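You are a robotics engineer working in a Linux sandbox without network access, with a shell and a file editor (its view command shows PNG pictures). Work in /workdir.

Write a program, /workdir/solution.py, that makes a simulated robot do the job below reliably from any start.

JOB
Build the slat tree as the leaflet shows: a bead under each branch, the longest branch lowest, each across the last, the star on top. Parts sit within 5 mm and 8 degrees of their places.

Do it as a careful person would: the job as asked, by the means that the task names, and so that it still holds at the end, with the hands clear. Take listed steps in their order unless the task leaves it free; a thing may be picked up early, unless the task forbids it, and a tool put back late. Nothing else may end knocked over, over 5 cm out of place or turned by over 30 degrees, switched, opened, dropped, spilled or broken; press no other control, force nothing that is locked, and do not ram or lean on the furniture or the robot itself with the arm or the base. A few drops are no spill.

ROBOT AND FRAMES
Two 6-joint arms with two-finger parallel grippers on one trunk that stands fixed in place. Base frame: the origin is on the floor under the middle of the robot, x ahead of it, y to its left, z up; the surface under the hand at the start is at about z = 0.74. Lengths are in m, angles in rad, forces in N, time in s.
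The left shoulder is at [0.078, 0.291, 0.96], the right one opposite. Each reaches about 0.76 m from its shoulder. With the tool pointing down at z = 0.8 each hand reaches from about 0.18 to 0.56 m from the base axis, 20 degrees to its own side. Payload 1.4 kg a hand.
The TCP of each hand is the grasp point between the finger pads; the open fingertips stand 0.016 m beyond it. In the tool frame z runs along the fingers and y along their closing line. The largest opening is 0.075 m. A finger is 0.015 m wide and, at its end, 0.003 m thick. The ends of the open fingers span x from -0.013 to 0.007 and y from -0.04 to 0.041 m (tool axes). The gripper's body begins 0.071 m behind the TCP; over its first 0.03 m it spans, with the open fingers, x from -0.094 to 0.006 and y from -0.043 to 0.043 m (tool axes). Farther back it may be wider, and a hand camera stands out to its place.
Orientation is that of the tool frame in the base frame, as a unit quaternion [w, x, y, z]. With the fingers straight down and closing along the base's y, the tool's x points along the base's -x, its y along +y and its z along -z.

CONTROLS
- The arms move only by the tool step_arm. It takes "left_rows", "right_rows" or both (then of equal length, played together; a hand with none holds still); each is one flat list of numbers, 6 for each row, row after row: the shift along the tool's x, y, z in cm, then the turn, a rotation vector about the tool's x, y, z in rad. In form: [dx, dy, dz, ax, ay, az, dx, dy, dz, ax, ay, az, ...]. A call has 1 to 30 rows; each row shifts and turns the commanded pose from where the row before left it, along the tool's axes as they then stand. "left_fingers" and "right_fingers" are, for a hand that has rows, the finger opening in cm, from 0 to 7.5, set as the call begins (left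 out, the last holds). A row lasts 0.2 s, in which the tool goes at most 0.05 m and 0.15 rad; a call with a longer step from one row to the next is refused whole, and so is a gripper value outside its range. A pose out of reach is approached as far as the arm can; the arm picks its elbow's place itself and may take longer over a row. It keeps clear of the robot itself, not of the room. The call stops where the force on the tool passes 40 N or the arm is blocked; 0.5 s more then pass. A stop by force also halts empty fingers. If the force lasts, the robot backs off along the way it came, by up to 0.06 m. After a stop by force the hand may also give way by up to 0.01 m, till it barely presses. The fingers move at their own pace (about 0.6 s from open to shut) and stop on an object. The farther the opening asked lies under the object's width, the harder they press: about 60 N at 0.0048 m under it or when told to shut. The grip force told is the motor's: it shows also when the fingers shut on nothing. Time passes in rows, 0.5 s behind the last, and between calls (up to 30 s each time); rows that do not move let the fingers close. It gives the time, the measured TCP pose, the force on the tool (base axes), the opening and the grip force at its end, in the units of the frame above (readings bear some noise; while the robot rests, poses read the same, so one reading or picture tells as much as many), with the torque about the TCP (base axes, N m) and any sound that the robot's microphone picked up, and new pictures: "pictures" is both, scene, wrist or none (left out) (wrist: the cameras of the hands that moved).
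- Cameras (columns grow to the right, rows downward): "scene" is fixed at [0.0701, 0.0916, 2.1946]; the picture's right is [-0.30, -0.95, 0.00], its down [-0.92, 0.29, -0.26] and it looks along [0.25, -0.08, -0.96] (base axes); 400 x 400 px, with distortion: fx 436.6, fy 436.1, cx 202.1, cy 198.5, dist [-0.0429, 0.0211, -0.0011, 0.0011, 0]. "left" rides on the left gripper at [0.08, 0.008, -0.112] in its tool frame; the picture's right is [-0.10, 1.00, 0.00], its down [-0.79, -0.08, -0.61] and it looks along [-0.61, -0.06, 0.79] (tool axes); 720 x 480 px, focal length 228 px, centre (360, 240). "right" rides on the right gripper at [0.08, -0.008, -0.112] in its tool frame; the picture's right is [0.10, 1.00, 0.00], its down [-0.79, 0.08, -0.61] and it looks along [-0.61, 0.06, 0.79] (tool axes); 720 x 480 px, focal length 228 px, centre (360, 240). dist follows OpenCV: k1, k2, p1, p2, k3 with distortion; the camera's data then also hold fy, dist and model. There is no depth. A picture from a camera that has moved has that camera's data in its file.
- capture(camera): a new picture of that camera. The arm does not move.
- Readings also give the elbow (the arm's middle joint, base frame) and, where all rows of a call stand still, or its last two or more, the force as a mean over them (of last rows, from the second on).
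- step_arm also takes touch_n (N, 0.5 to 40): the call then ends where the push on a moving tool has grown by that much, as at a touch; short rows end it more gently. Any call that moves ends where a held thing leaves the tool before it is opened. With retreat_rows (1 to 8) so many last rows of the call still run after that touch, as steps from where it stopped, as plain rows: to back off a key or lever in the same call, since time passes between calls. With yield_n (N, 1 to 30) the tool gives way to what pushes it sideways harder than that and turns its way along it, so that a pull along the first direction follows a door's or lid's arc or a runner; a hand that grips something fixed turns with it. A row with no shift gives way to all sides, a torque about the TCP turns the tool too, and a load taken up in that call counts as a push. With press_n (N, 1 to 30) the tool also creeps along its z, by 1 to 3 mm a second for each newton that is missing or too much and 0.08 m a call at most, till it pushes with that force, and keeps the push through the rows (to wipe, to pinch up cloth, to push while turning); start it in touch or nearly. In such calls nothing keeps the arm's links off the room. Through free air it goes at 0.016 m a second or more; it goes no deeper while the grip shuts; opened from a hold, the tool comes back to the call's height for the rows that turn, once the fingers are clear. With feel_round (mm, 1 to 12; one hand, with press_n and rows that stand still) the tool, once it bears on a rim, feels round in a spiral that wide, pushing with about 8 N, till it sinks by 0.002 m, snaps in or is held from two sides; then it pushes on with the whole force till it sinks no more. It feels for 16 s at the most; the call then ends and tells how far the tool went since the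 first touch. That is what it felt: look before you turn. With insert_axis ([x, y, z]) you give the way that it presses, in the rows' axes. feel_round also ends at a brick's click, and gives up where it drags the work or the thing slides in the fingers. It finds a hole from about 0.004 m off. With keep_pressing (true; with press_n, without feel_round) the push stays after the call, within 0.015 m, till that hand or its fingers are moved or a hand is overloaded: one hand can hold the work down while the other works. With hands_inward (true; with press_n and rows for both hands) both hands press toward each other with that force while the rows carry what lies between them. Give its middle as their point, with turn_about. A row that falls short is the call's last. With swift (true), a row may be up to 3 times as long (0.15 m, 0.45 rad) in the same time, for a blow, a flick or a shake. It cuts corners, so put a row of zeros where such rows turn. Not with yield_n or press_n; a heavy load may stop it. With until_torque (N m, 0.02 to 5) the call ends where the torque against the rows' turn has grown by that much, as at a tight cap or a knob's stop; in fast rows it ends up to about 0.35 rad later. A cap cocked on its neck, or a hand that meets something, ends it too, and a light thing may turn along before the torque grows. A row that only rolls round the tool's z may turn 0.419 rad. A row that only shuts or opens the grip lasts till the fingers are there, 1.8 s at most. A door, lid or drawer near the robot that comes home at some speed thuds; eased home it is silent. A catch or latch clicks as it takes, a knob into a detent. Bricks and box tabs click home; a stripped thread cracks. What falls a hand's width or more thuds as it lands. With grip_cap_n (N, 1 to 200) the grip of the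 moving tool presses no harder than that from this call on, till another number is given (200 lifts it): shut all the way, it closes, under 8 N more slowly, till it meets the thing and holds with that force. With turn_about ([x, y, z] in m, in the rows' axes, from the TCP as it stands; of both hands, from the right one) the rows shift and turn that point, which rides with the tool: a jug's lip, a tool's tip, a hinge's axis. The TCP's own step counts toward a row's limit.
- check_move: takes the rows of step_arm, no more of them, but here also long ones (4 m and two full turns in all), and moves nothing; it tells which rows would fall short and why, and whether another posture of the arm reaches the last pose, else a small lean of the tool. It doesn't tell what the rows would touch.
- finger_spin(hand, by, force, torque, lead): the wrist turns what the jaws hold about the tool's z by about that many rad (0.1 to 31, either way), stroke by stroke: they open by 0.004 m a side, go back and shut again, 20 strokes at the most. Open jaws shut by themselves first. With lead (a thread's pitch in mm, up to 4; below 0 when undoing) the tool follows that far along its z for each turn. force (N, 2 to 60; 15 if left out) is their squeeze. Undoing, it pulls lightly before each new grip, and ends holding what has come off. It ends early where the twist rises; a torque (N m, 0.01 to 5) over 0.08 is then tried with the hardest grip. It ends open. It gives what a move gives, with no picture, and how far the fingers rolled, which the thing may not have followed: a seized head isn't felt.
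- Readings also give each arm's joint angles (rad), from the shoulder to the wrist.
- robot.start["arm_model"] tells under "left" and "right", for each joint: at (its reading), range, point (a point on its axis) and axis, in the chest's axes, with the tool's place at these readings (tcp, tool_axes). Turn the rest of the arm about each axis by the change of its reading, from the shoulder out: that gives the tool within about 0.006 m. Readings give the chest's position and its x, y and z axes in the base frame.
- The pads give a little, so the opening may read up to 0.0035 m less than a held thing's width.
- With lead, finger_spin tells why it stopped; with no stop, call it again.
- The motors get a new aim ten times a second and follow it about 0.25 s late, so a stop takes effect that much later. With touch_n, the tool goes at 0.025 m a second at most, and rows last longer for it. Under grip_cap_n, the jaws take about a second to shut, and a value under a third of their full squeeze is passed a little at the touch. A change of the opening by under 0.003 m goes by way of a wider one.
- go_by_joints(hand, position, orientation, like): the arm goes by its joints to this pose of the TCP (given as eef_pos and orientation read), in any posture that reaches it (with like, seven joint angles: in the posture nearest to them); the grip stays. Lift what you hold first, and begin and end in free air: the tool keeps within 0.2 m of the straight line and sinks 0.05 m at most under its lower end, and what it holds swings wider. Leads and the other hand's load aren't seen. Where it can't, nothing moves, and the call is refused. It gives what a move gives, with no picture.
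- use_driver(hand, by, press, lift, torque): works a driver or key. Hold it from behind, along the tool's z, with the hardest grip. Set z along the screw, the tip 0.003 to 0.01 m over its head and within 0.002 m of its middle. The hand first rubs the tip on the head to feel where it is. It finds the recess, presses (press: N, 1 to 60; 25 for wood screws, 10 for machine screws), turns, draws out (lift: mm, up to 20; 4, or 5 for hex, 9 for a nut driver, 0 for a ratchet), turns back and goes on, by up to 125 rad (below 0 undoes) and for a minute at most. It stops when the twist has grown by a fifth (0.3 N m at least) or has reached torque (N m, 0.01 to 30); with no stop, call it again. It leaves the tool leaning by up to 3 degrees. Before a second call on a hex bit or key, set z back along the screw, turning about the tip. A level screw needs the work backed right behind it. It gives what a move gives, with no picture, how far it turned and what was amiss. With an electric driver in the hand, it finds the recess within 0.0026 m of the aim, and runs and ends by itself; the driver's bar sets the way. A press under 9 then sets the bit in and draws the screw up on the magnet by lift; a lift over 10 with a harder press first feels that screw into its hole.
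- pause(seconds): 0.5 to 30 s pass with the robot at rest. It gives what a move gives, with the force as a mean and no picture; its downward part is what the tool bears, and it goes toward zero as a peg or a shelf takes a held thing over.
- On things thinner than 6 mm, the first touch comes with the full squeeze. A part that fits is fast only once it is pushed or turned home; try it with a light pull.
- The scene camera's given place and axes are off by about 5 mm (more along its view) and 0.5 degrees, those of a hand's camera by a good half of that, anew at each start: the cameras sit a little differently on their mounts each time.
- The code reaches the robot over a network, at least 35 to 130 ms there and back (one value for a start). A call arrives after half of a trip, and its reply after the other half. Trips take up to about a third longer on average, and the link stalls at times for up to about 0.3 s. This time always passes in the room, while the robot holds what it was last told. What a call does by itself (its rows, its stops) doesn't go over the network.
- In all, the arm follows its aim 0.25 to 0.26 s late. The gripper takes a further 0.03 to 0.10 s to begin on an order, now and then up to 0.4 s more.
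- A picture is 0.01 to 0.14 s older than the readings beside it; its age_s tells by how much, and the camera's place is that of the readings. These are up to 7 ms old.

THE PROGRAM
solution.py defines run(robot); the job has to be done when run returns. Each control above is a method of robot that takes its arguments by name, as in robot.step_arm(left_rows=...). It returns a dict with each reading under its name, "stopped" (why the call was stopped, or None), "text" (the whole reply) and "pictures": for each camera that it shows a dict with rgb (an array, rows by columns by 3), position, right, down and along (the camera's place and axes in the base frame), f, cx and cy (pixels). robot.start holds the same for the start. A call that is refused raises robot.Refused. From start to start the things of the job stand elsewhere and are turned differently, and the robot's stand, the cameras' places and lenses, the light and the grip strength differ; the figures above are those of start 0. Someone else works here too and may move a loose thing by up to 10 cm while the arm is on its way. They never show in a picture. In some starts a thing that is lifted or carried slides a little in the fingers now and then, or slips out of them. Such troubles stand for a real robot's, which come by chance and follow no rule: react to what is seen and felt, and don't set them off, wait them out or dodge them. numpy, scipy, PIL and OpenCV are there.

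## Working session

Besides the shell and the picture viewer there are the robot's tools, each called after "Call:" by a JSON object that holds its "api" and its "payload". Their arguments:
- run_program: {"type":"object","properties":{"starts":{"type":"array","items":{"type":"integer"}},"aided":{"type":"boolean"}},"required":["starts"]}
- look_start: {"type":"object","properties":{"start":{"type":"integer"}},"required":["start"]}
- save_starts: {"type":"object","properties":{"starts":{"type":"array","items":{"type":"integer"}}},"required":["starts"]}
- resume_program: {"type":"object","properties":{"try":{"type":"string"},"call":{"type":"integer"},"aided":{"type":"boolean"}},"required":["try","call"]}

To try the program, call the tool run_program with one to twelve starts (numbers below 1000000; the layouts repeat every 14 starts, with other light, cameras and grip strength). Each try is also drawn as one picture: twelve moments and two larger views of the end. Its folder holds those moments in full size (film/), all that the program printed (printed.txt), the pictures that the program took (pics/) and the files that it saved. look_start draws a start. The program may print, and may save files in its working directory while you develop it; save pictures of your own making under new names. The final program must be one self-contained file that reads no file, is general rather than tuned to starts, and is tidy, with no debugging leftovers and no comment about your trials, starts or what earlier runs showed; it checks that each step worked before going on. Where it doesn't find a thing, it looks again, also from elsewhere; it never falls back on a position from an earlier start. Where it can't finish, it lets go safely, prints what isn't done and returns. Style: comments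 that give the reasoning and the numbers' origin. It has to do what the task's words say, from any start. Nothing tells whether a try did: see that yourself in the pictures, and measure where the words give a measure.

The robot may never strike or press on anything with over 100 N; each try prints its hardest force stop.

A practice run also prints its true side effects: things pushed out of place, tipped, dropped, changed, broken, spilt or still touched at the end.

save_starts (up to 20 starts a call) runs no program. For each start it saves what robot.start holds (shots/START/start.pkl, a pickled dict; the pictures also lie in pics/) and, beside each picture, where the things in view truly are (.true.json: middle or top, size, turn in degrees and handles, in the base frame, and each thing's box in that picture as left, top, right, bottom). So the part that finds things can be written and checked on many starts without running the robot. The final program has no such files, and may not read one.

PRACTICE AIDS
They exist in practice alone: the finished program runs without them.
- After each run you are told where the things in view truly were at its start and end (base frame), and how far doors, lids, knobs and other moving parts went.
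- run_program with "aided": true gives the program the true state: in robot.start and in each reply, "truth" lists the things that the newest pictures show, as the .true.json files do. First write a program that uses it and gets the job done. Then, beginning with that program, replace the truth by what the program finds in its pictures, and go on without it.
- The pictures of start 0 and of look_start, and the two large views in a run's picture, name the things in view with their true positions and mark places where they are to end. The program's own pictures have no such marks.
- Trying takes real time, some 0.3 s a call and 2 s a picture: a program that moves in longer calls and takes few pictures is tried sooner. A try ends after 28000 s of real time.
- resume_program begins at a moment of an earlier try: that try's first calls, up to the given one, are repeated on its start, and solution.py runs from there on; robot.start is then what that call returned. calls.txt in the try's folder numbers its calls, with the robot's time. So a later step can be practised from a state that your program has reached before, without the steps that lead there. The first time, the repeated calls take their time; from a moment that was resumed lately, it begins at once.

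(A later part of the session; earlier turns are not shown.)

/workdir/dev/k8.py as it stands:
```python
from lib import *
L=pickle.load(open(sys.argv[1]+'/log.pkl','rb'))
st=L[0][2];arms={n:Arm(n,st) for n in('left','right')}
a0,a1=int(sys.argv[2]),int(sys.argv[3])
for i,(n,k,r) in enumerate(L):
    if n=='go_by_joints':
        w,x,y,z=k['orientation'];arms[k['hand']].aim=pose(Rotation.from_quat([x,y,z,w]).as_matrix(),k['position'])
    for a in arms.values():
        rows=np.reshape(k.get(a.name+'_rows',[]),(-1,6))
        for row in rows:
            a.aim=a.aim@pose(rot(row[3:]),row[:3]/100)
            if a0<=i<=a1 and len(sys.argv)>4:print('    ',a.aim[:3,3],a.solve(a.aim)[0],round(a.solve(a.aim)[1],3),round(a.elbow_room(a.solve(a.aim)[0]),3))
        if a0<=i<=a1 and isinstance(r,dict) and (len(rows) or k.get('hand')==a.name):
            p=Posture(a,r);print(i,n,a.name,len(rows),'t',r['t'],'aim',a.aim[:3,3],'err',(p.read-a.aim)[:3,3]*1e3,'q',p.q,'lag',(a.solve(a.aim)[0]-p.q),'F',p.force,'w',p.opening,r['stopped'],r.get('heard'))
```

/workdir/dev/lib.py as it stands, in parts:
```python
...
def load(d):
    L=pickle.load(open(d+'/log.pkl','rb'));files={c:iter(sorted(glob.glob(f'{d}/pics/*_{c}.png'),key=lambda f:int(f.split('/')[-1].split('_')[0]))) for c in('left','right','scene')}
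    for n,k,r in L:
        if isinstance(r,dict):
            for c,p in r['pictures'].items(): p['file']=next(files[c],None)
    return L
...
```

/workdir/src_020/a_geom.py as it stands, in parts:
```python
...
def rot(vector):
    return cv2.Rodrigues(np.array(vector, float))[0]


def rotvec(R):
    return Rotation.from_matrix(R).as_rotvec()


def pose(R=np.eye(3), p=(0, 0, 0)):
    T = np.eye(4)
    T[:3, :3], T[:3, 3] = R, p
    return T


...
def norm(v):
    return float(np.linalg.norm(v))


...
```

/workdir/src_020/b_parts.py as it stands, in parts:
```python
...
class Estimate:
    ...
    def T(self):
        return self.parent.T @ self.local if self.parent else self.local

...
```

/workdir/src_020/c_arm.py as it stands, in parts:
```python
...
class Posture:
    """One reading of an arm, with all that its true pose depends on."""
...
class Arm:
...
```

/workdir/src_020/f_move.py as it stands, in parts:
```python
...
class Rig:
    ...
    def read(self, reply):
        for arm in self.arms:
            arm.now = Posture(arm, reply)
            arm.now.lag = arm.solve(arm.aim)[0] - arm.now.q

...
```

```bash
cd /workdir/dev; python3 k8.py ../runs/020_start20 290 301 | grep right; cat > k12.py <<'E'
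import pickle,sys
L=pickle.load(open(f'/workdir/runs/{sys.argv[1]}/log.pkl','rb'));prev={}
for i in range(int(sys.argv[2])-1,int(sys.argv[3])+1):
    r=L[i][2];cur={(t['name'][-6:],tuple(t['centre']),t['yaw'],t['tilt']) for t in r.get('truth',[])}
    if prev:print(i,sorted(cur-prev),r['left_moment'],r['right_moment'])
    prev=cur
E
python3 k12.py 020_start20 176 181; python3 k12.py 020_start20 320 324; python3 - <<'E'
import pickle
L=pickle.load(open(f'/workdir/runs/020_start20/log.pkl','rb'))
print(L[321][2]['text'][:1500])
E
```

```text
298 step_arm right 8 t 657.1 aim [ 0.421 -0.092  1.099] err [-6.285 -6.249 -4.973] q [ 0.366 -0.076  1.708  0.613  1.076 -0.468] lag [ 0.009  0.094 -0.155  0.135 -0.002 -0.019] F [-4.8 -0.4 -3.8] w 0.0745 None None
301 step_arm right 1 t 665.4 aim [ 0.421 -0.092  1.099] err [-7.285 -6.049 -4.473] q [ 0.366 -0.077  1.706  0.618  1.071 -0.469] lag [ 0.01   0.094 -0.153  0.13   0.003 -0.017] F [-2.   0.5 -2.8] w 0.0745 None None
176 [(' trunk', (0.482, -0.015, 0.867), -76.0, 1), ('branch', (0.482, -0.014, 0.798), 104.0, 0), ('e bead', (0.481, -0.016, 0.98), -8.0, 5)] [0.04, -0.05, 0.06] [0.02, 0.14, 0.03]
177 [] [0.01, -0.05, 0.08] [-0.01, 0.12, -0.01]
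178 [(' stand', (0.484, -0.012, 0.761), -167.0, 3), (' trunk', (0.494, -0.001, 0.868), -76.0, 8), ('branch', (0.488, -0.008, 0.801), 104.0, 4), ('e bead', (0.487, -0.01, 0.787), -162.0, 4), ('e bead', (0.498, 0.003, 0.908), -15.0, 12)] [0.05, -0.05, 0.1] [0.04, -0.01, -0.04]
179 [(' stand', (0.485, -0.012, 0.762), -166.0, 4), (' trunk', (0.495, -0.001, 0.87), -76.0, 8), ('branch', (0.488, -0.008, 0.802), 104.0, 4), ('e bead', (0.487, -0.009, 0.788), -162.0, 4), ('e bead', (0.499, 0.003, 0.908), -15.0, 12)] [0.05, -0.01, 0.08] [-0.08, 0.04, -0.02]
180 [(' stand', (0.486, -0.012, 0.758), -166.0, 0), (' trunk', (0.486, -0.012, 0.866), -77.0, 0), ('branch', (0.486, -0.011, 0.798), 103.0, 0), ('e bead', (0.485, -0.011, 0.784), -162.0, 0), ('e bead', (0.486, -0.012, 0.812), -36.0, 0)] [0.08, -0.07, 0.05] [0.11, -0.07, 0.04]
181 [] [0.06, -0.04, 0.05] [0.06, -0.06, -0.08]
320 [] [-0.01, -0.05, 0.05] [-0.05, 0.1, 0.0]
321 [] [-0.01, -0.12, 0.06] [-0.11, 0.14, -0.01]
322 [] [-0.03, -0.05, 0.05] [-0.1, 0.11, -0.02]
323 [] [0.01, -0.07, 0.04] [-0.03, 0.02, -0.01]
324 [] [-0.01, -0.08, 0.08] [-0.13, 0.05, -0.11]
t: 702.4
left_eef_pos: [0.2983, 0.4241, 0.9824]
left_orientation: [0.133, 0.022, 0.991, 0.016]
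left_contact_force: [1.0, 0.0, -1.2]
left_moment: [-0.01, -0.12, 0.06]
left_gripper_width: 0.0394
left_grip_force: 0.0
left_joint angles: [-0.461, -0.101, 0.0, 1.899, 1.091, 1.477, -0.496]
left_elbow: [0.0541, 0.2983, 1.224]
right_eef_pos: [0.3409, 0.2935, 0.7909]
right_orientation: [-0.338, 0.7, -0.546, -0.312]
right_contact_force: [-5.3, -8.8, 6.7]
right_moment: [-0.11, 0.14, -0.01]
right_gripper_width: 0.0453
right_grip_force: 0.0
right_joint angles: [1.04, 1.199, 0.0, 0.958, 0.127, 1.082, -0.55]
right_elbow: [0.1938, -0.0701, 1.0556]
right joints allow a turn about the tool's z of: [2.618, -1.396]
chest position: [0.0001, -0.0001, 0.9601]
chest axes: [[1.0, 0.0, 0.0001], [0.0, 1.0, 0.0], [-0.0001, 0.0, 1.0]]
```

```bash
cd /workdir/dev; cat > k13.py <<'E'
from lib import *
# orientation error (deg) aim vs read per call, when large
for d in sorted(sum((glob.glob(f'/workdir/runs/{a}*/log.pkl') for a in sys.argv[1:]),[])):
  L=pickle.load(open(d,'rb'));st=L[0][2];arms={n:Arm(n,st) for n in('left','right')};o=[]
  for i,(n,k,r) in enumerate(L):
    if n=='go_by_joints':
        w,x,y,z=k['orientation'];arms[k['hand']].aim=pose(Rotation.from_quat([x,y,z,w]).as_matrix(),k['position'])
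    for a in arms.values():
        rows=np.reshape(k.get(a.name+'_rows',[]),(-1,6))
        for row in rows:a.aim=a.aim@pose(rot(row[3:]),row[:3]/100)
        if rows.any() and isinstance(r,dict):
            e=norm(rotvec(Posture(a,r).read[:3,:3].T@a.aim[:3,:3]))
            if e>.033:o.append(f'{i}{a.name[0]}:{e:.3f}')
  print(d[14:25],*o)
E
python3 k13.py 017 020; python3 k8.py ../runs/020_start20 270 298 | grep right | grep -v 'right 1 t' | cut -c1-220
```

```text
017_start15 75r:0.036 76r:0.036 97l:0.038 98l:0.042 99l:0.048 128r:0.033 162r:0.044 227r:0.040 235r:0.033 248r:0.036 263r:0.034 275r:0.035 276r:0.045 297r:0.035 335r:0.037 360r:0.036 361r:0.039 362r:0.033 363r:0.035 394r:0.034 395r:0.035 404r:0.033 415r:0.042 419r:0.037 421r:0.036 440r:0.034 446r:0.035 447r:0.035 448r:0.037 449r:0.035 461r:0.039 492r:0.036 493r:0.036 499r:0.034 528r:0.035 534r:0.037 538r:0.062 540r:0.038 558r:0.040 566r:0.035 571r:0.035 573r:0.036 583r:0.038 679r:0.039 680r:0.035 686r:0.035 690r:0.034 692r:0.035
017_start18
017_start19 11l:0.042 47l:0.044
017_start20 11r:0.044 161l:0.036
017_start22 86l:0.041 463l:0.042 465l:0.053 466l:0.040 467l:0.064 469l:0.048 515r:0.040
017_start25 114r:0.035 115r:0.042 508r:0.035
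020_start16
020_start19 11l:0.049 247l:0.039
020_start20 11r:0.038 178r:0.118 246r:0.052 248r:0.065 273r:0.068 298r:0.069 318r:0.036 319r:0.044 321r:0.093
020_start22 518r:0.033
273 step_arm right 9 t 605.0 aim [ 0.393 -0.066  1.106] err [-5.918 -5.866 -5.307] q [ 0.584 -0.193  1.825  0.491  1.492 -0.076] lag [ 0.     0.086 -0.141  0.121 -0.007  0.008] F [ 0.7  1.1 -3.8] w 0.0386 None None
274 step_arm right 4 t 606.7 aim [ 0.393 -0.066  1.106] err [-6.918 -5.966 -5.307] q [ 0.587 -0.193  1.821  0.5    1.496 -0.072] lag [-0.002  0.085 -0.136  0.112 -0.012  0.004] F [2.7 2.5 0.5] w 0.0745 None None
298 step_arm right 8 t 657.1 aim [ 0.421 -0.092  1.099] err [-6.285 -6.249 -4.973] q [ 0.366 -0.076  1.708  0.613  1.076 -0.468] lag [ 0.009  0.094 -0.155  0.135 -0.002 -0.019] F [-4.8 -0.4 -3.8] w 0.0745 None None
```

```bash
cd /workdir/dev; python3 k8.py ../runs/020_start20 238 275 | grep right | grep -v 'right 1 t' | cut -c1-220;  python3 k8.py ../runs/020_start20 330 420 | grep right | grep -v 'right [1-4] t' | cut -c1-220; python3 k8.py ../runs/017_start22 461 472 | grep left | grep -v 'left 1 t' | cut -c1-220
```

```text
238 step_arm right 3 t 534.7 aim [ 0.472 -0.004  1.029] err [ 0.27  -2.653 -4.06 ] q [ 0.619  0.246  1.624  0.325  1.527 -0.153] lag [-0.001 -0.009  0.01  -0.022 -0.014  0.006] F [5.5 5.6 1.5] w 0.0251 None None
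240 step_arm right 3 t 537.0 aim [ 0.471 -0.005  1.026] err [0.843 1.007 3.611] q [ 0.633  0.249  1.606  0.339  1.555 -0.169] lag [ 0.003  0.005 -0.001  0.011  0.01  -0.007] F [1.9 0.6 2.2] w 0.0251 None None
242 step_arm right 5 t 539.6 aim [0.467 0.003 1.024] err [1.855 0.256 2.023] q [ 0.668  0.267  1.591  0.348  1.612 -0.181] lag [ 0.006  0.003 -0.003  0.014  0.011 -0.008] F [-6.2 -5.6 -3. ] w 0.0251 None None
244 step_arm right 11 t 543.4 aim [0.468 0.001 1.009] err [ 1.897 -2.016 -1.687] q [ 0.643  0.247  1.709  0.219  1.562 -0.168] lag [ 0.002 -0.004 -0.001  0.002 -0.008  0.012] F [6.  4.8 1.2] w 0.0251 None None
246 step_arm right 18 t 548.7 aim [ 0.472 -0.002  0.896] err [ 7.453  4.365 13.783] q [ 0.625  0.394  1.94  -0.182  1.535 -0.147] lag [ 0.     0.011  0.007  0.035 -0.005 -0.002] F [-2.7 -2.4  9.4] w 0.0246 None None
247 step_arm right 4 t 550.6 aim [ 0.472 -0.002  0.896] err [ 8.353  4.765 15.883] q [ 0.626  0.392  1.936 -0.181  1.538 -0.147] lag [-0.001  0.012  0.01   0.034 -0.008 -0.002] F [0.7 0.8 1.3] w 0.0386 None None
248 step_arm right 9 t 553.0 aim [ 0.451 -0.02   0.94 ] err [ 1.668  0.037 -0.408] q [ 0.622  0.206  2.113 -0.233  1.538 -0.14 ] lag [-0.001  0.009 -0.066  0.12  -0.009 -0.005] F [ 6.   4.4 -1.5] w 0.0386 None None
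273 step_arm right 9 t 605.0 aim [ 0.393 -0.066  1.106] err [-5.918 -5.866 -5.307] q [ 0.584 -0.193  1.825  0.491  1.492 -0.076] lag [ 0.     0.086 -0.141  0.121 -0.007  0.008] F [ 0.7  1.1 -3.8] w 0.0386 None None
274 step_arm right 4 t 606.7 aim [ 0.393 -0.066  1.106] err [-6.918 -5.966 -5.307] q [ 0.587 -0.193  1.821  0.5    1.496 -0.072] lag [-0.002  0.085 -0.136  0.112 -0.012  0.004] F [2.7 2.5 0.5] w 0.0745 None None
332 step_arm right 15 t 730.4 aim [ 0.479 -0.11   1.121] err [-2.377 -5.203 -2.517] q [ 0.279  0.087  1.48   0.61   1.117 -0.268] lag [ 0.008  0.008 -0.009 -0.014 -0.004  0.007] F [-6.2 -2.4 -4.3] w 0.0453 None None
333 step_arm right 12 t 733.4 aim [0.392 0.163 1.013] err [-1.104 -4.003 -0.246] q [ 0.809  0.56   1.251  0.446  0.966 -0.493] lag [ 0.001  0.008 -0.002 -0.021 -0.012 -0.005] F [-5.4 -5.8 -1.2] w 0.0453 None None
334 step_arm right 10 t 736.1 aim [0.339 0.258 0.81 ] err [-3.074 -2.282 -1.624] q [ 1.013  1.054  1.121  0.206  1.066 -0.551] lag [ 0.     0.003 -0.008 -0.006  0.008 -0.011] F [-6.2 -9.5  2.3] w 0.0453 None None
336 step_arm right 9 t 739.4 aim [0.331 0.28  0.775] err [-1.559 -1.248  2.553] q [ 1.044  1.189  0.984  0.193  1.082 -0.528] lag [ 0.     0.013 -0.016  0.002  0.007  0.006] F [ -5.9 -10.5   3.5] w 0.0453 None None
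340 step_arm right 9 t 745.6 aim [0.335 0.263 0.813] err [-0.712 -3.033 -5.531] q [ 1.018  1.071  1.085  0.227  1.065 -0.551] lag [ 0.    -0.006  0.001 -0.012 -0.008 -0.01 ] F [ 6.4 11.1 -3.7] w 0.023 None None
345 step_arm right 11 t 759.7 aim [0.271 0.241 0.808] err [-0.59   0.696 -2.146] q [ 1.145  0.937  1.272  0.267  1.281 -0.391] lag [ 0.    -0.005 -0.002  0.008  0.008  0.01 ] F [-0.7 -1.5 -3.3] w 0.0228 None None
346 step_arm right 19 t 764.1 aim [0.285 0.107 0.885] err [-0.329  0.774 -1.828] q [ 1.     0.425  1.794  0.292  1.365 -0.066] lag [-0.001 -0.005 -0.001  0.006  0.006  0.014] F [ 3.3  5.7 -1.4] w 0.0228 None None
347 step_arm right 19 t 768.6 aim [ 0.251 -0.032  0.903] err [-0.273  1.726  0.244] q [ 0.859 -0.087  2.306  0.317  1.447  0.268] lag [-0.003 -0.004  0.004  0.002  0.006  0.01 ] F [1.9 5.6 0. ] w 0.0228 None None
348 step_arm right 27 t 774.6 aim [ 0.4   -0.026  1.101] err [-0.859  1.446 -1.482] q [ 0.774 -0.091  1.803  0.341  1.815  0.01 ] lag [ 0.001  0.001 -0.007  0.006  0.01  -0.007] F [3.4 3.7 3. ] w 0.0228 None None
349 step_arm right 16 t 778.5 aim [ 0.436 -0.012  1.035] err [-1.074  1.449  0.86 ] q [0.756 0.169 1.656 0.437 1.945 0.358] lag [-0.001  0.006 -0.008  0.011  0.011  0.013] F [-5.  -3.7 -2.5] w 0.0228 None None
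351 step_arm right 5 t 781.2 aim [ 0.436 -0.011  1.021] err [-2.037 -3.031  0.576] q [0.747 0.17  1.704 0.398 1.925 0.324] lag [-0.     0.008 -0.004 -0.012 -0.008 -0.007] F [-0.3  0.7  2.4] w 0.0228 None None
357 step_arm right 11 t 789.6 aim [ 0.437 -0.009  1.005] err [-2.969 -1.413  0.379] q [0.754 0.174 1.769 0.314 1.931 0.328] lag [-0.001  0.009 -0.005 -0.009  0.006  0.004] F [-0.3 -1.8  1.7] w 0.0228 None None
359 step_arm right 17 t 794.8 aim [ 0.436 -0.009  0.907] err [-0.468 -2.339  1.798] q [ 0.751  0.295  2.024 -0.057  1.934  0.332] lag [ 0.001  0.008 -0.001 -0.009 -0.005  0.   ] F [0.6 1.8 2.3] w 0.0228 None None
361 step_arm right 9 t 799.0 aim [ 0.401 -0.021  0.938] err [1.524 0.092 0.783] q [0.797 0.137 2.085 0.049 1.969 0.361] lag [ 0.004  0.002 -0.006  0.016  0.007  0.012] F [ 5.1  5.3 -0.4] w 0.0359 None None
363 step_arm right 12 t 804.0 aim [ 0.414 -0.066  1.012] err [0.11  1.948 0.73 ] q [ 0.667 -0.117  2.159  0.132  2.006  1.148] lag [-0.001 -0.002  0.001  0.008  0.006  0.012] F [ 3.5  2.9 -1.3] w 0.0359 None None
364 step_arm right 14 t 807.5 aim [ 0.33  -0.319  0.799] err [ 2.007  2.455 -0.298] q [0.289 0.258 2.463 0.356 2.405 1.569] lag [-0.001  0.003  0.     0.012  0.011  0.013] F [0.7 0.4 1.4] w 0.0359 None None
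367 step_arm right 8 t 812.0 aim [ 0.339 -0.336  0.767] err [-1.105  0.029  1.274] q [0.214 0.372 2.513 0.11  2.409 1.464] lag [ 0.002  0.01  -0.003 -0.008  0.006 -0.005] F [-0.8  0.7  3.3] w 0.0489 None None
373 step_arm right 9 t 820.3 aim [ 0.333 -0.314  0.799] err [ 1.145 -0.568  0.177] q [0.294 0.257 2.458 0.359 2.403 1.58 ] lag [ 0.003  0.001 -0.002  0.01  -0.001  0.009] F [ 2.7  0.7 -3.6] w 0.024 None None
376 step_arm right 18 t 826.7 aim [ 0.411 -0.143  0.916] err [ 1.917 -0.664  0.766] q [0.428 0.087 2.067 0.407 1.771 0.718] lag [ 0.002  0.001 -0.001  0.007 -0.006 -0.009] F [-1.8 -1.1 -2.7] w 0.024 None None
377 step_arm right 18 t 830.9 aim [ 0.399 -0.033  1.092] err [ 2.028 -0.362 -0.672] q [ 0.541 -0.048  1.744  0.441  1.247 -0.005] lag [ 0.001 -0.002 -0.003  0.008 -0.008 -0.008] F [-0.6 -0.1 -3.7] w 0.024 None None
378 step_arm right 9 t 833.4 aim [ 0.474 -0.007  1.038] err [-3.093 -2.393 -1.494] q [ 0.533  0.241  1.6    0.36   1.219 -0.383] lag [-0.001  0.005 -0.002 -0.019 -0.008 -0.011] F [-6.5 -3.3 -1.9] w 0.024 None None
380 step_arm right 7 t 836.5 aim [ 0.474 -0.009  1.02 ] err [ 1.592 -0.624  3.319] q [ 0.511  0.289  1.571  0.383  1.174 -0.36 ] lag [-0.     0.008 -0.006  0.012 -0.007  0.008] F [-6.6 -2.9 -1.9] w 0.024 None None
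382 step_arm right 11 t 840.4 aim [ 0.476 -0.008  1.002] err [-1.262 -2.963  2.096] q [ 0.507  0.296  1.634  0.319  1.167 -0.358] lag [ 0.003  0.01  -0.002 -0.011 -0.004 -0.002] F [-0.9 -0.6  3.3] w 0.024 None None
384 step_arm right 15 t 845.1 aim [ 0.478 -0.011  0.917] err [-2.39  -0.576  3.428] q [ 0.52   0.387  1.841  0.039  1.208 -0.381] lag [ 0.002  0.011 -0.001 -0.012  0.01  -0.007] F [ 0.2 -0.4  2.9] w 0.024 None None
386 step_arm right 9 t 849.0 aim [ 0.456 -0.042  0.948] err [ 2.62  -0.396  0.265] q [ 0.474  0.244  1.907  0.133  1.173 -0.417] lag [ 0.002 -0.003  0.001  0.01  -0.004 -0.007] F [6.5 4.2 0. ] w 0.0388 None None
396 step_arm right 9 t 867.0 aim [ 0.42  -0.095  1.104] err [ 3.223 -0.664 -0.91 ] q [ 0.365  0.009  1.556  0.739  1.074 -0.484] lag [ 0.003 -0.002 -0.006  0.017 -0.005 -0.009] F [ 0.   1.8 -4.4] w 0.0388 None None
413 step_arm right 29 t 903.8 aim [ 0.269 -0.356  0.798] err [-1.958  1.993  0.023] q [0.12  0.16  2.544 0.591 2.289 1.896] lag [ 0.     0.005  0.001 -0.009  0.014  0.012] F [0.1 0.8 1.8] w 0.049 None None
415 step_arm right 9 t 907.1 aim [ 0.266 -0.373  0.765] err [-1.515  1.856  0.166] q [0.045 0.279 2.616 0.334 2.306 1.797] lag [-0.001  0.008 -0.004 -0.006  0.012 -0.006] F [-1.8  1.5  2.7] w 0.049 None None
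420 step_arm right 8 t 914.1 aim [ 0.27  -0.352  0.8  ] err [ 0.035 -2.41   0.296] q [0.12  0.153 2.541 0.593 2.294 1.892] lag [ 0.006  0.006 -0.008  0.015 -0.009  0.019] F [ 1.  -1.2 -3.5] w 0.0252 None None
461 step_arm left 2 t 956.4 aim [0.34  0.434 0.77 ] err [ 0.617  2.006 -3.249] q [-0.676  0.717  1.853  0.767  1.35   0.869] lag [ 0.002 -0.01   0.004  0.01  -0.002  0.005] F [ 3.   4.  -3.5] w 0.0462 None None
462 step_arm left 4 t 962.5 aim [0.34  0.434 0.77 ] err [ 0.017  1.406 -2.649] q [-0.675  0.716  1.852  0.773  1.351  0.869] lag [ 0.001 -0.009  0.005  0.004 -0.004  0.005] F [ 0.4  0.4 -1.5] w 0.0262 None None
463 step_arm left 9 t 964.9 aim [0.339 0.442 0.811] err [-4.769  3.363 -7.287] q [-0.692  0.638  1.801  0.918  1.388  0.87 ] lag [ 0.003 -0.015 -0.003  0.006 -0.033 -0.019] F [ 0.8  0.2 -6.9] w 0.0262 None None
465 step_arm left 10 t 969.7 aim [0.314 0.403 0.812] err [-3.821  6.302 -5.647] q [-0.589  0.566  1.914  0.891  1.414  0.532] lag [ 0.002 -0.011  0.001  0.008 -0.048 -0.021] F [ 5.3  3.2 -5.1] w 0.0263 None None
466 step_arm left 29 t 976.0 aim [0.359 0.268 0.829] err [ 8.075  0.781 -3.476] q [ 0.208  0.414  1.97   0.75   1.593 -0.731] lag [ 0.003 -0.008 -0.001  0.041 -0.012 -0.017] F [ 5.8 -0.7 -5.2] w 0.026 None None
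467 step_arm left 17 t 980.0 aim [0.338 0.21  0.801] err [ 4.816 -7.827 -5.954] q [ 0.589  0.488  2.077  0.691  1.779 -1.307] lag [ 0.003 -0.004 -0.003  0.053  0.029 -0.023] F [-2.3  2.8 -1.5] w 0.026 None None
469 step_arm left 10 t 983.4 aim [0.342 0.218 0.764] err [ 4.202 -6.345 -2.703] q [ 0.555  0.622  2.046  0.653  1.774 -1.362] lag [ 0.     0.003 -0.002  0.036  0.021 -0.015] F [-3.2 -0.4  6.6] w 0.026 None None
470 step_arm left 4 t 985.0 aim [0.342 0.218 0.764] err [-24.098   9.055   3.097] q [ 0.554  0.627  2.05   0.782  1.76  -1.348] lag [ 0.002 -0.002 -0.006 -0.093  0.035 -0.029] F [-6.2  0.6  4.6] w 0.0469 None None
471 go_by_joints left 0 t 985.8 aim [0.318 0.227 0.767] err [-9.5  1.3  1. ] q [ 0.555  0.628  2.051  0.815  1.737 -1.335] lag [-0.001 -0.002 -0.001 -0.033  0.023 -0.013] F [-4.9  1.4  1.6] w 0.0467 None None
```

```bash
cd /workdir; sed -n '/push 136/,$p' runs/020_start16/log.txt | cut -c1-200 | head -60; head -12 runs/020_start16/log.txt | cut -c1-200; python3 dev/k12.py 020_start20 242 248
```

```text
[228 58s] push 136 mm branch left
[231 58s] before branch 0.75/91 d[ 0.6 -1.7  0.4] tilt 0.0/0 yaw 89.4/-91 z0.746
[232 58s] settle [0.16 0.58 0.76] [0.1 0.9 3.1]
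[233 58s] tip down [-0.72 -0.12  1.77] [-0.9  2.5  3.2]
[235 58s] pulled [0.81 1.48 1.51] [-2.9  3.4  3.4] goal [174.99  79.88 746.5 ] 89.5677
[240 58s] sighted 136 mm branch 0.8673 True [173.27  77.99 745.16] 90.3422 [0. 0. 1.]
[240 58s] search 
[240 62s] push 136 mm branch left
[245 62s] before branch 0.82/155 d[-0.1 -3.6 -0.5] tilt 0.0/0 yaw 89.9/-90 z0.746
[246 62s] settle [1.25 0.65 1.07] [0.4 1.1 2.8]
[247 62s] settle [0.11 0.47 0.02] [-2.9  2.9  3.6]
[248 62s] tip down [-1.63  0.71  1.41] [-2.2  2.5  4.7]
[249 62s] pulled [-0.03  0.72  1.42] [-2.6  5.2  3.8] goal [173.63  17.99 745.16] 90.3422
[254 63s] sighted 136 mm branch 0.8013 True [168.69  13.97 743.47] 89.7968 [0. 0. 1.]
[254 63s] search 
[254 66s] push 136 mm branch right
[261 66s] before branch 0.62/86 d[-2.3  0.3 -2. ] tilt 0.0/0 yaw 89.4/-91 z0.746
[261 66s] MISHAP the right hand can't reach a pose
[265 66s] sighted 136 mm branch 0.7113 False [173.21  13.37 750.16] 89.7441 [0. 1. 0.]
[265 66s] search 
[268 67s] sighted 136 mm branch 0.9231 True [168.72  14.24 744.23] 89.6542 [0. 0. 1.]
[268 67s] search 
[268 70s] push 136 mm branch right
[275 70s] before branch 0.69/84 d[-2.1  0.2 -1.4] tilt 0.0/0 yaw 89.7/-91 z0.746
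[275 70s] MISHAP the right hand can't reach a pose
[279 71s] sighted 136 mm branch 0.7338 True [173.23  15.31 749.97] 89.9197 [0. 1. 0.]
[279 71s] search 
[279 71s] MISHAP no hand gets at the 136 mm branch
[282 71s] sighted 136 mm branch 0.7902 True [169.38  13.87 743.94] 89.8526 [0. 0. 1.]
[282 71s] search 
[282 74s] push 136 mm branch right
[289 75s] before branch 0.67/84 d[-2.4  0.3 -1.6] tilt 0.0/0 yaw 89.7/-91 z0.746
[289 75s] MISHAP the right hand can't reach a pose
[293 75s] sighted 136 mm branch 0.6725 False [173.64  13.99 750.59] 89.4839 [0. 1. 0.]
[293 75s] search 
[296 76s] sighted 136 mm branch 0.9209 True [168.84  14.26 744.47] 89.4284 [0. 0. 1.]
[296 76s] search 
[296 78s] push 136 mm branch right
[303 79s] before branch 0.72/84 d[-2.2  0.6 -1.1] tilt 0.0/0 yaw 89.6/-91 z0.746
[303 79s] MISHAP the right hand can't reach a pose
[307 79s] sighted 136 mm branch 0.7601 True [173.74  13.78 751.16] 89.4587 [0. 1. 0.]
[307 79s] search 
[307 80s] MISHAP no hand gets at the 136 mm branch
[28 24s] search 
[30 24s] search 
[32 24s] search 
[34 25s] sighted bead 0.643 False [ 641.55 -178.27  753.5 ] -136.3918 [0. 1. 0.]
[34 25s] sighted bead 0.6081 False [ 586.9  -188.16  753.5 ] -128.757 [0. 1. 0.]
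[34 25s] search 
[36 25s] search 
[38 25s] sighted star 0.8222 True [ 612.06 -353.45  768.61] 36.7997 [0. 0. 1.]
[38 25s] sighted bead 0.6986 False [ 577.29 -109.23  753.5 ] 69.7098 [0. 1. 0.]
[38 25s] sighted bead 0.6447 False [ 636.39 -199.75  753.5 ] -164.2942 [0. 1. 0.]
[38 25s] sighted bead 0.5719 False [ 583.95 -192.78  753.5 ] -138.4977 [0. 1. 0.]
[38 25s] sighted bead 0.5613 False [ 636.95 -165.23  753.5 ] 19.8408 [0. 1. 0.]
242 [('e bead', (0.481, -0.003, 1.0), -38.0, 9)] [0.09, 0.0, 0.06] [0.12, -0.04, -0.01]
243 [] [0.05, 0.0, 0.04] [0.12, -0.03, 0.04]
244 [(' trunk', (0.484, -0.009, 0.867), -77.0, 2), ('branch', (0.485, -0.011, 0.798), 103.0, 0), ('branch', (0.485, -0.01, 0.826), -167.0, 0), ('e bead', (0.481, -0.005, 0.981), -37.0, 8), ('e bead', (0.485, -0.011, 0.812), -35.0, 0)] [0.06, 0.01, 0.06] [-0.05, -0.03, -0.02]
245 [(' trunk', (0.484, -0.009, 0.867), -76.0, 2), ('e bead', (0.481, -0.005, 0.981), -37.0, 7), ('e bead', (0.485, -0.011, 0.812), -34.0, 0)] [0.06, 0.0, 0.08] [-0.08, -0.01, 0.0]
246 [(' stand', (0.487, -0.012, 0.758), -165.0, 0), (' trunk', (0.492, -0.004, 0.866), -75.0, 5), ('branch', (0.489, -0.009, 0.798), 105.0, 1), ('branch', (0.49, -0.007, 0.826), -165.0, 1), ('e bead', (0.488, -0.01, 0.784), -161.0, 1), ('e bead', (0.489, -0.009, 0.812), -33.0, 1), ('e bead', (0.493, -0.003, 0.887), -31.0, 13)] [0.07, -0.02, 0.04] [0.04, 0.12, 0.02]
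247 [(' trunk', (0.487, -0.012, 0.867), -75.0, 1), ('branch', (0.487, -0.012, 0.798), 105.0, 0), ('branch', (0.487, -0.012, 0.826), -165.0, 0), ('e bead', (0.486, -0.012, 0.84), -32.0, 0), ('e bead', (0.487, -0.012, 0.812), -33.0, 0), ('e bead', (0.487, -0.011, 0.784), -161.0, 0)] [0.07, 0.0, 0.02] [-0.01, 0.04, 0.01]
248 [] [0.03, 0.0, 0.05] [0.05, -0.08, -0.03]
```

```bash
cd /workdir; grep -E '^\[2(2[0-9]|3[0-9]|4[0-6]) ' runs/020_start20/log.txt | sed 's/tree stand.*| bead/bead/' | cut -c1-200; cat > dev/s7.py <<'E'
import re,glob,sys,numpy as np
for f in sorted(sum((glob.glob(f'/workdir/runs/{a}*/log.txt') for a in sys.argv[1:]),[])):
    L=open(f).read().split('\n')
    for i,l in enumerate(L):
        if 'pulled' in l:
            b=[x for x in L[:i] if 'before' in x][-1];nm=[x for x in L[:i] if ' push ' in x][-1].split('push ')[1]
            s=[x for x in L[i:i+12] if 'sighted' in x and 'True' in x][:1]
            g=np.array(re.findall(r'-?[\d.]+',l.split('goal')[1]),float)
            if s:
                v=np.array(re.findall(r'-?[\d.]+',s[0].split('True')[1]),float);print(f[14:25],nm,(v[:2]-g[:2]).round(),round((v[3]-g[3]+90)%180-90))
            else:print(f[14:25],nm,'not seen')
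E
python3 dev/s7.py 017 020
```

```text
[220 67s] settle [-1.16  0.6  -0.16] [-0.2 -2.4  3.5]
[221 67s] width 0.0251 0.027
[223 67s] held bead 0.83/31 d[ 2.7  1.1 -0.5] tilt 0.8/0 yaw 174.2/-27 z0.785
[223 67s] in hand 1 [-1.94 -0.25  3.04] [ 0.    0.43 -0.  ]
[223 67s] mount bead 0.2221
[229 68s] bead 0.79/48 d[-1.1  1.8 -0.7] tilt 1.5/2 yaw 163.4/-38 z1.014
[229 68s] off 0.02 [-1.5  -4.81  0.73] [ 0.51  2.6  -0.31] [-5.3 -5.1 -2.3]
[231 68s] bead 0.86/56 d[-0.7  1.4  0.3] tilt 0.8/4 yaw 163.5/-38 z0.998
[231 68s] off 0.007 [-0.25 -1.82 -1.86] [ 0.56  1.94 -0.31] [5.9 4.1 2.4]
[233 68s] bead 0.73/55 d[-0.7  0.1  0.6] tilt 1.4/6 yaw 163.6/-38 z0.998
[233 68s] off 0.007 [-0.33 -2.28 -1.62] [ 0.1   2.43 -0.23] [4.9 2.7 1.1]
[235 68s] bead 0.78/54 d[-1.3  1.4 -0.1] tilt 3.5/8 yaw 164.0/-38 z1.0
[235 68s] off 0.007 [-0.17  1.35  0.18] [-0.01 -2.12  0.05] [3.4 1.4 1.3]
[237 68s] bead 0.85/56 d[ 0.4 -0.3  0.2] tilt 2.5/6 yaw 163.9/-37 z1.001
[237 68s] off 0.007 [-0.38  3.42  1.16] [-1.58  0.15  0.05] [-6.2 -4.6 -3. ]
[239 68s] bead 0.80/52 d[ 1.  -1.4 -0.1] tilt 0.8/5 yaw 163.4/-38 z0.999
[239 68s] off 0.007 [ 0.8  -2.15 -1.18] [ 1.41  0.84 -0.28] [5.4 4.9 1.7]
[241 69s] bead 0.54/60 d[-0.3 -1.5 -0.7] tilt 1.8/7 yaw 163.7/-38 z1.004
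[241 69s] off 0.007 [ 3.1  -4.74  3.26] [ 2.65  0.85 -0.19] [ 1.6 -0.4  1.8]
[243 69s] bead 0.80/56 d[-0.5  0.   0.3] tilt 4.0/9 yaw 163.9/-38 z1.0
[243 69s] off 0.007 [0.14 3.33 0.34] [-2.86 -0.44 -0.14] [-5.9 -4.9 -4. ]
[245 69s] bead 0.82/56 d[ 0.3 -0.8  0.1] tilt 3.9/7 yaw 163.9/-37 z0.981
[245 69s] off -0.012 [-0.69  0.79  0.15] [-0.15 -2.22  0.28] [5.9 4.9 0.8]
[246 69s] down 0.032 [ 7.8   7.17 12.52] [-2.7 -2.4  9.4]
017_start15 158 mm branch left [4. 6.] -10
017_start15 158 mm branch left [-28. -18.] 26
017_start15 92 mm branch left [ 8. -1.] 2
017_start18 180 mm branch left [10.  1.] -1
017_start20 158 mm branch left [ 7. -7.] 1
017_start20 158 mm branch left [6. 4.] 1
017_start22 180 mm branch left [52.  1.] 39
017_start22 158 mm branch left [9. 0.] -1
017_start22 92 mm branch left [9. 4.] 5
017_start22 70 mm branch left [-6. -3.] -16
017_start25 92 mm branch right [ 6. -1.] 0
017_start25 48 mm branch left [1. 8.] -1
017_start25 48 mm branch right [0. 5.] 9
017_start25 48 mm branch right [-4.  9.] -3
017_start25 48 mm branch right [-7.  4.] -5
020_start16 136 mm branch left [-2. -2.] 1
020_start16 136 mm branch left [-5. -4.] -1
020_start19 158 mm branch left [21. 10.] 18
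020_start19 158 mm branch left [-13. -12.] 12
020_start19 114 mm branch left [ 2. -0.] -1
020_start20 158 mm branch left [ 1. -0.] 0
020_start22 180 mm branch left [ 4. -1.] 0
020_start22 180 mm branch left [3. 1.] -1
020_start22 158 mm branch left [ 6. -2.] -1
020_start22 92 mm branch left [5. 5.] 4
020_start22 92 mm branch left [7. 3.] 2
```

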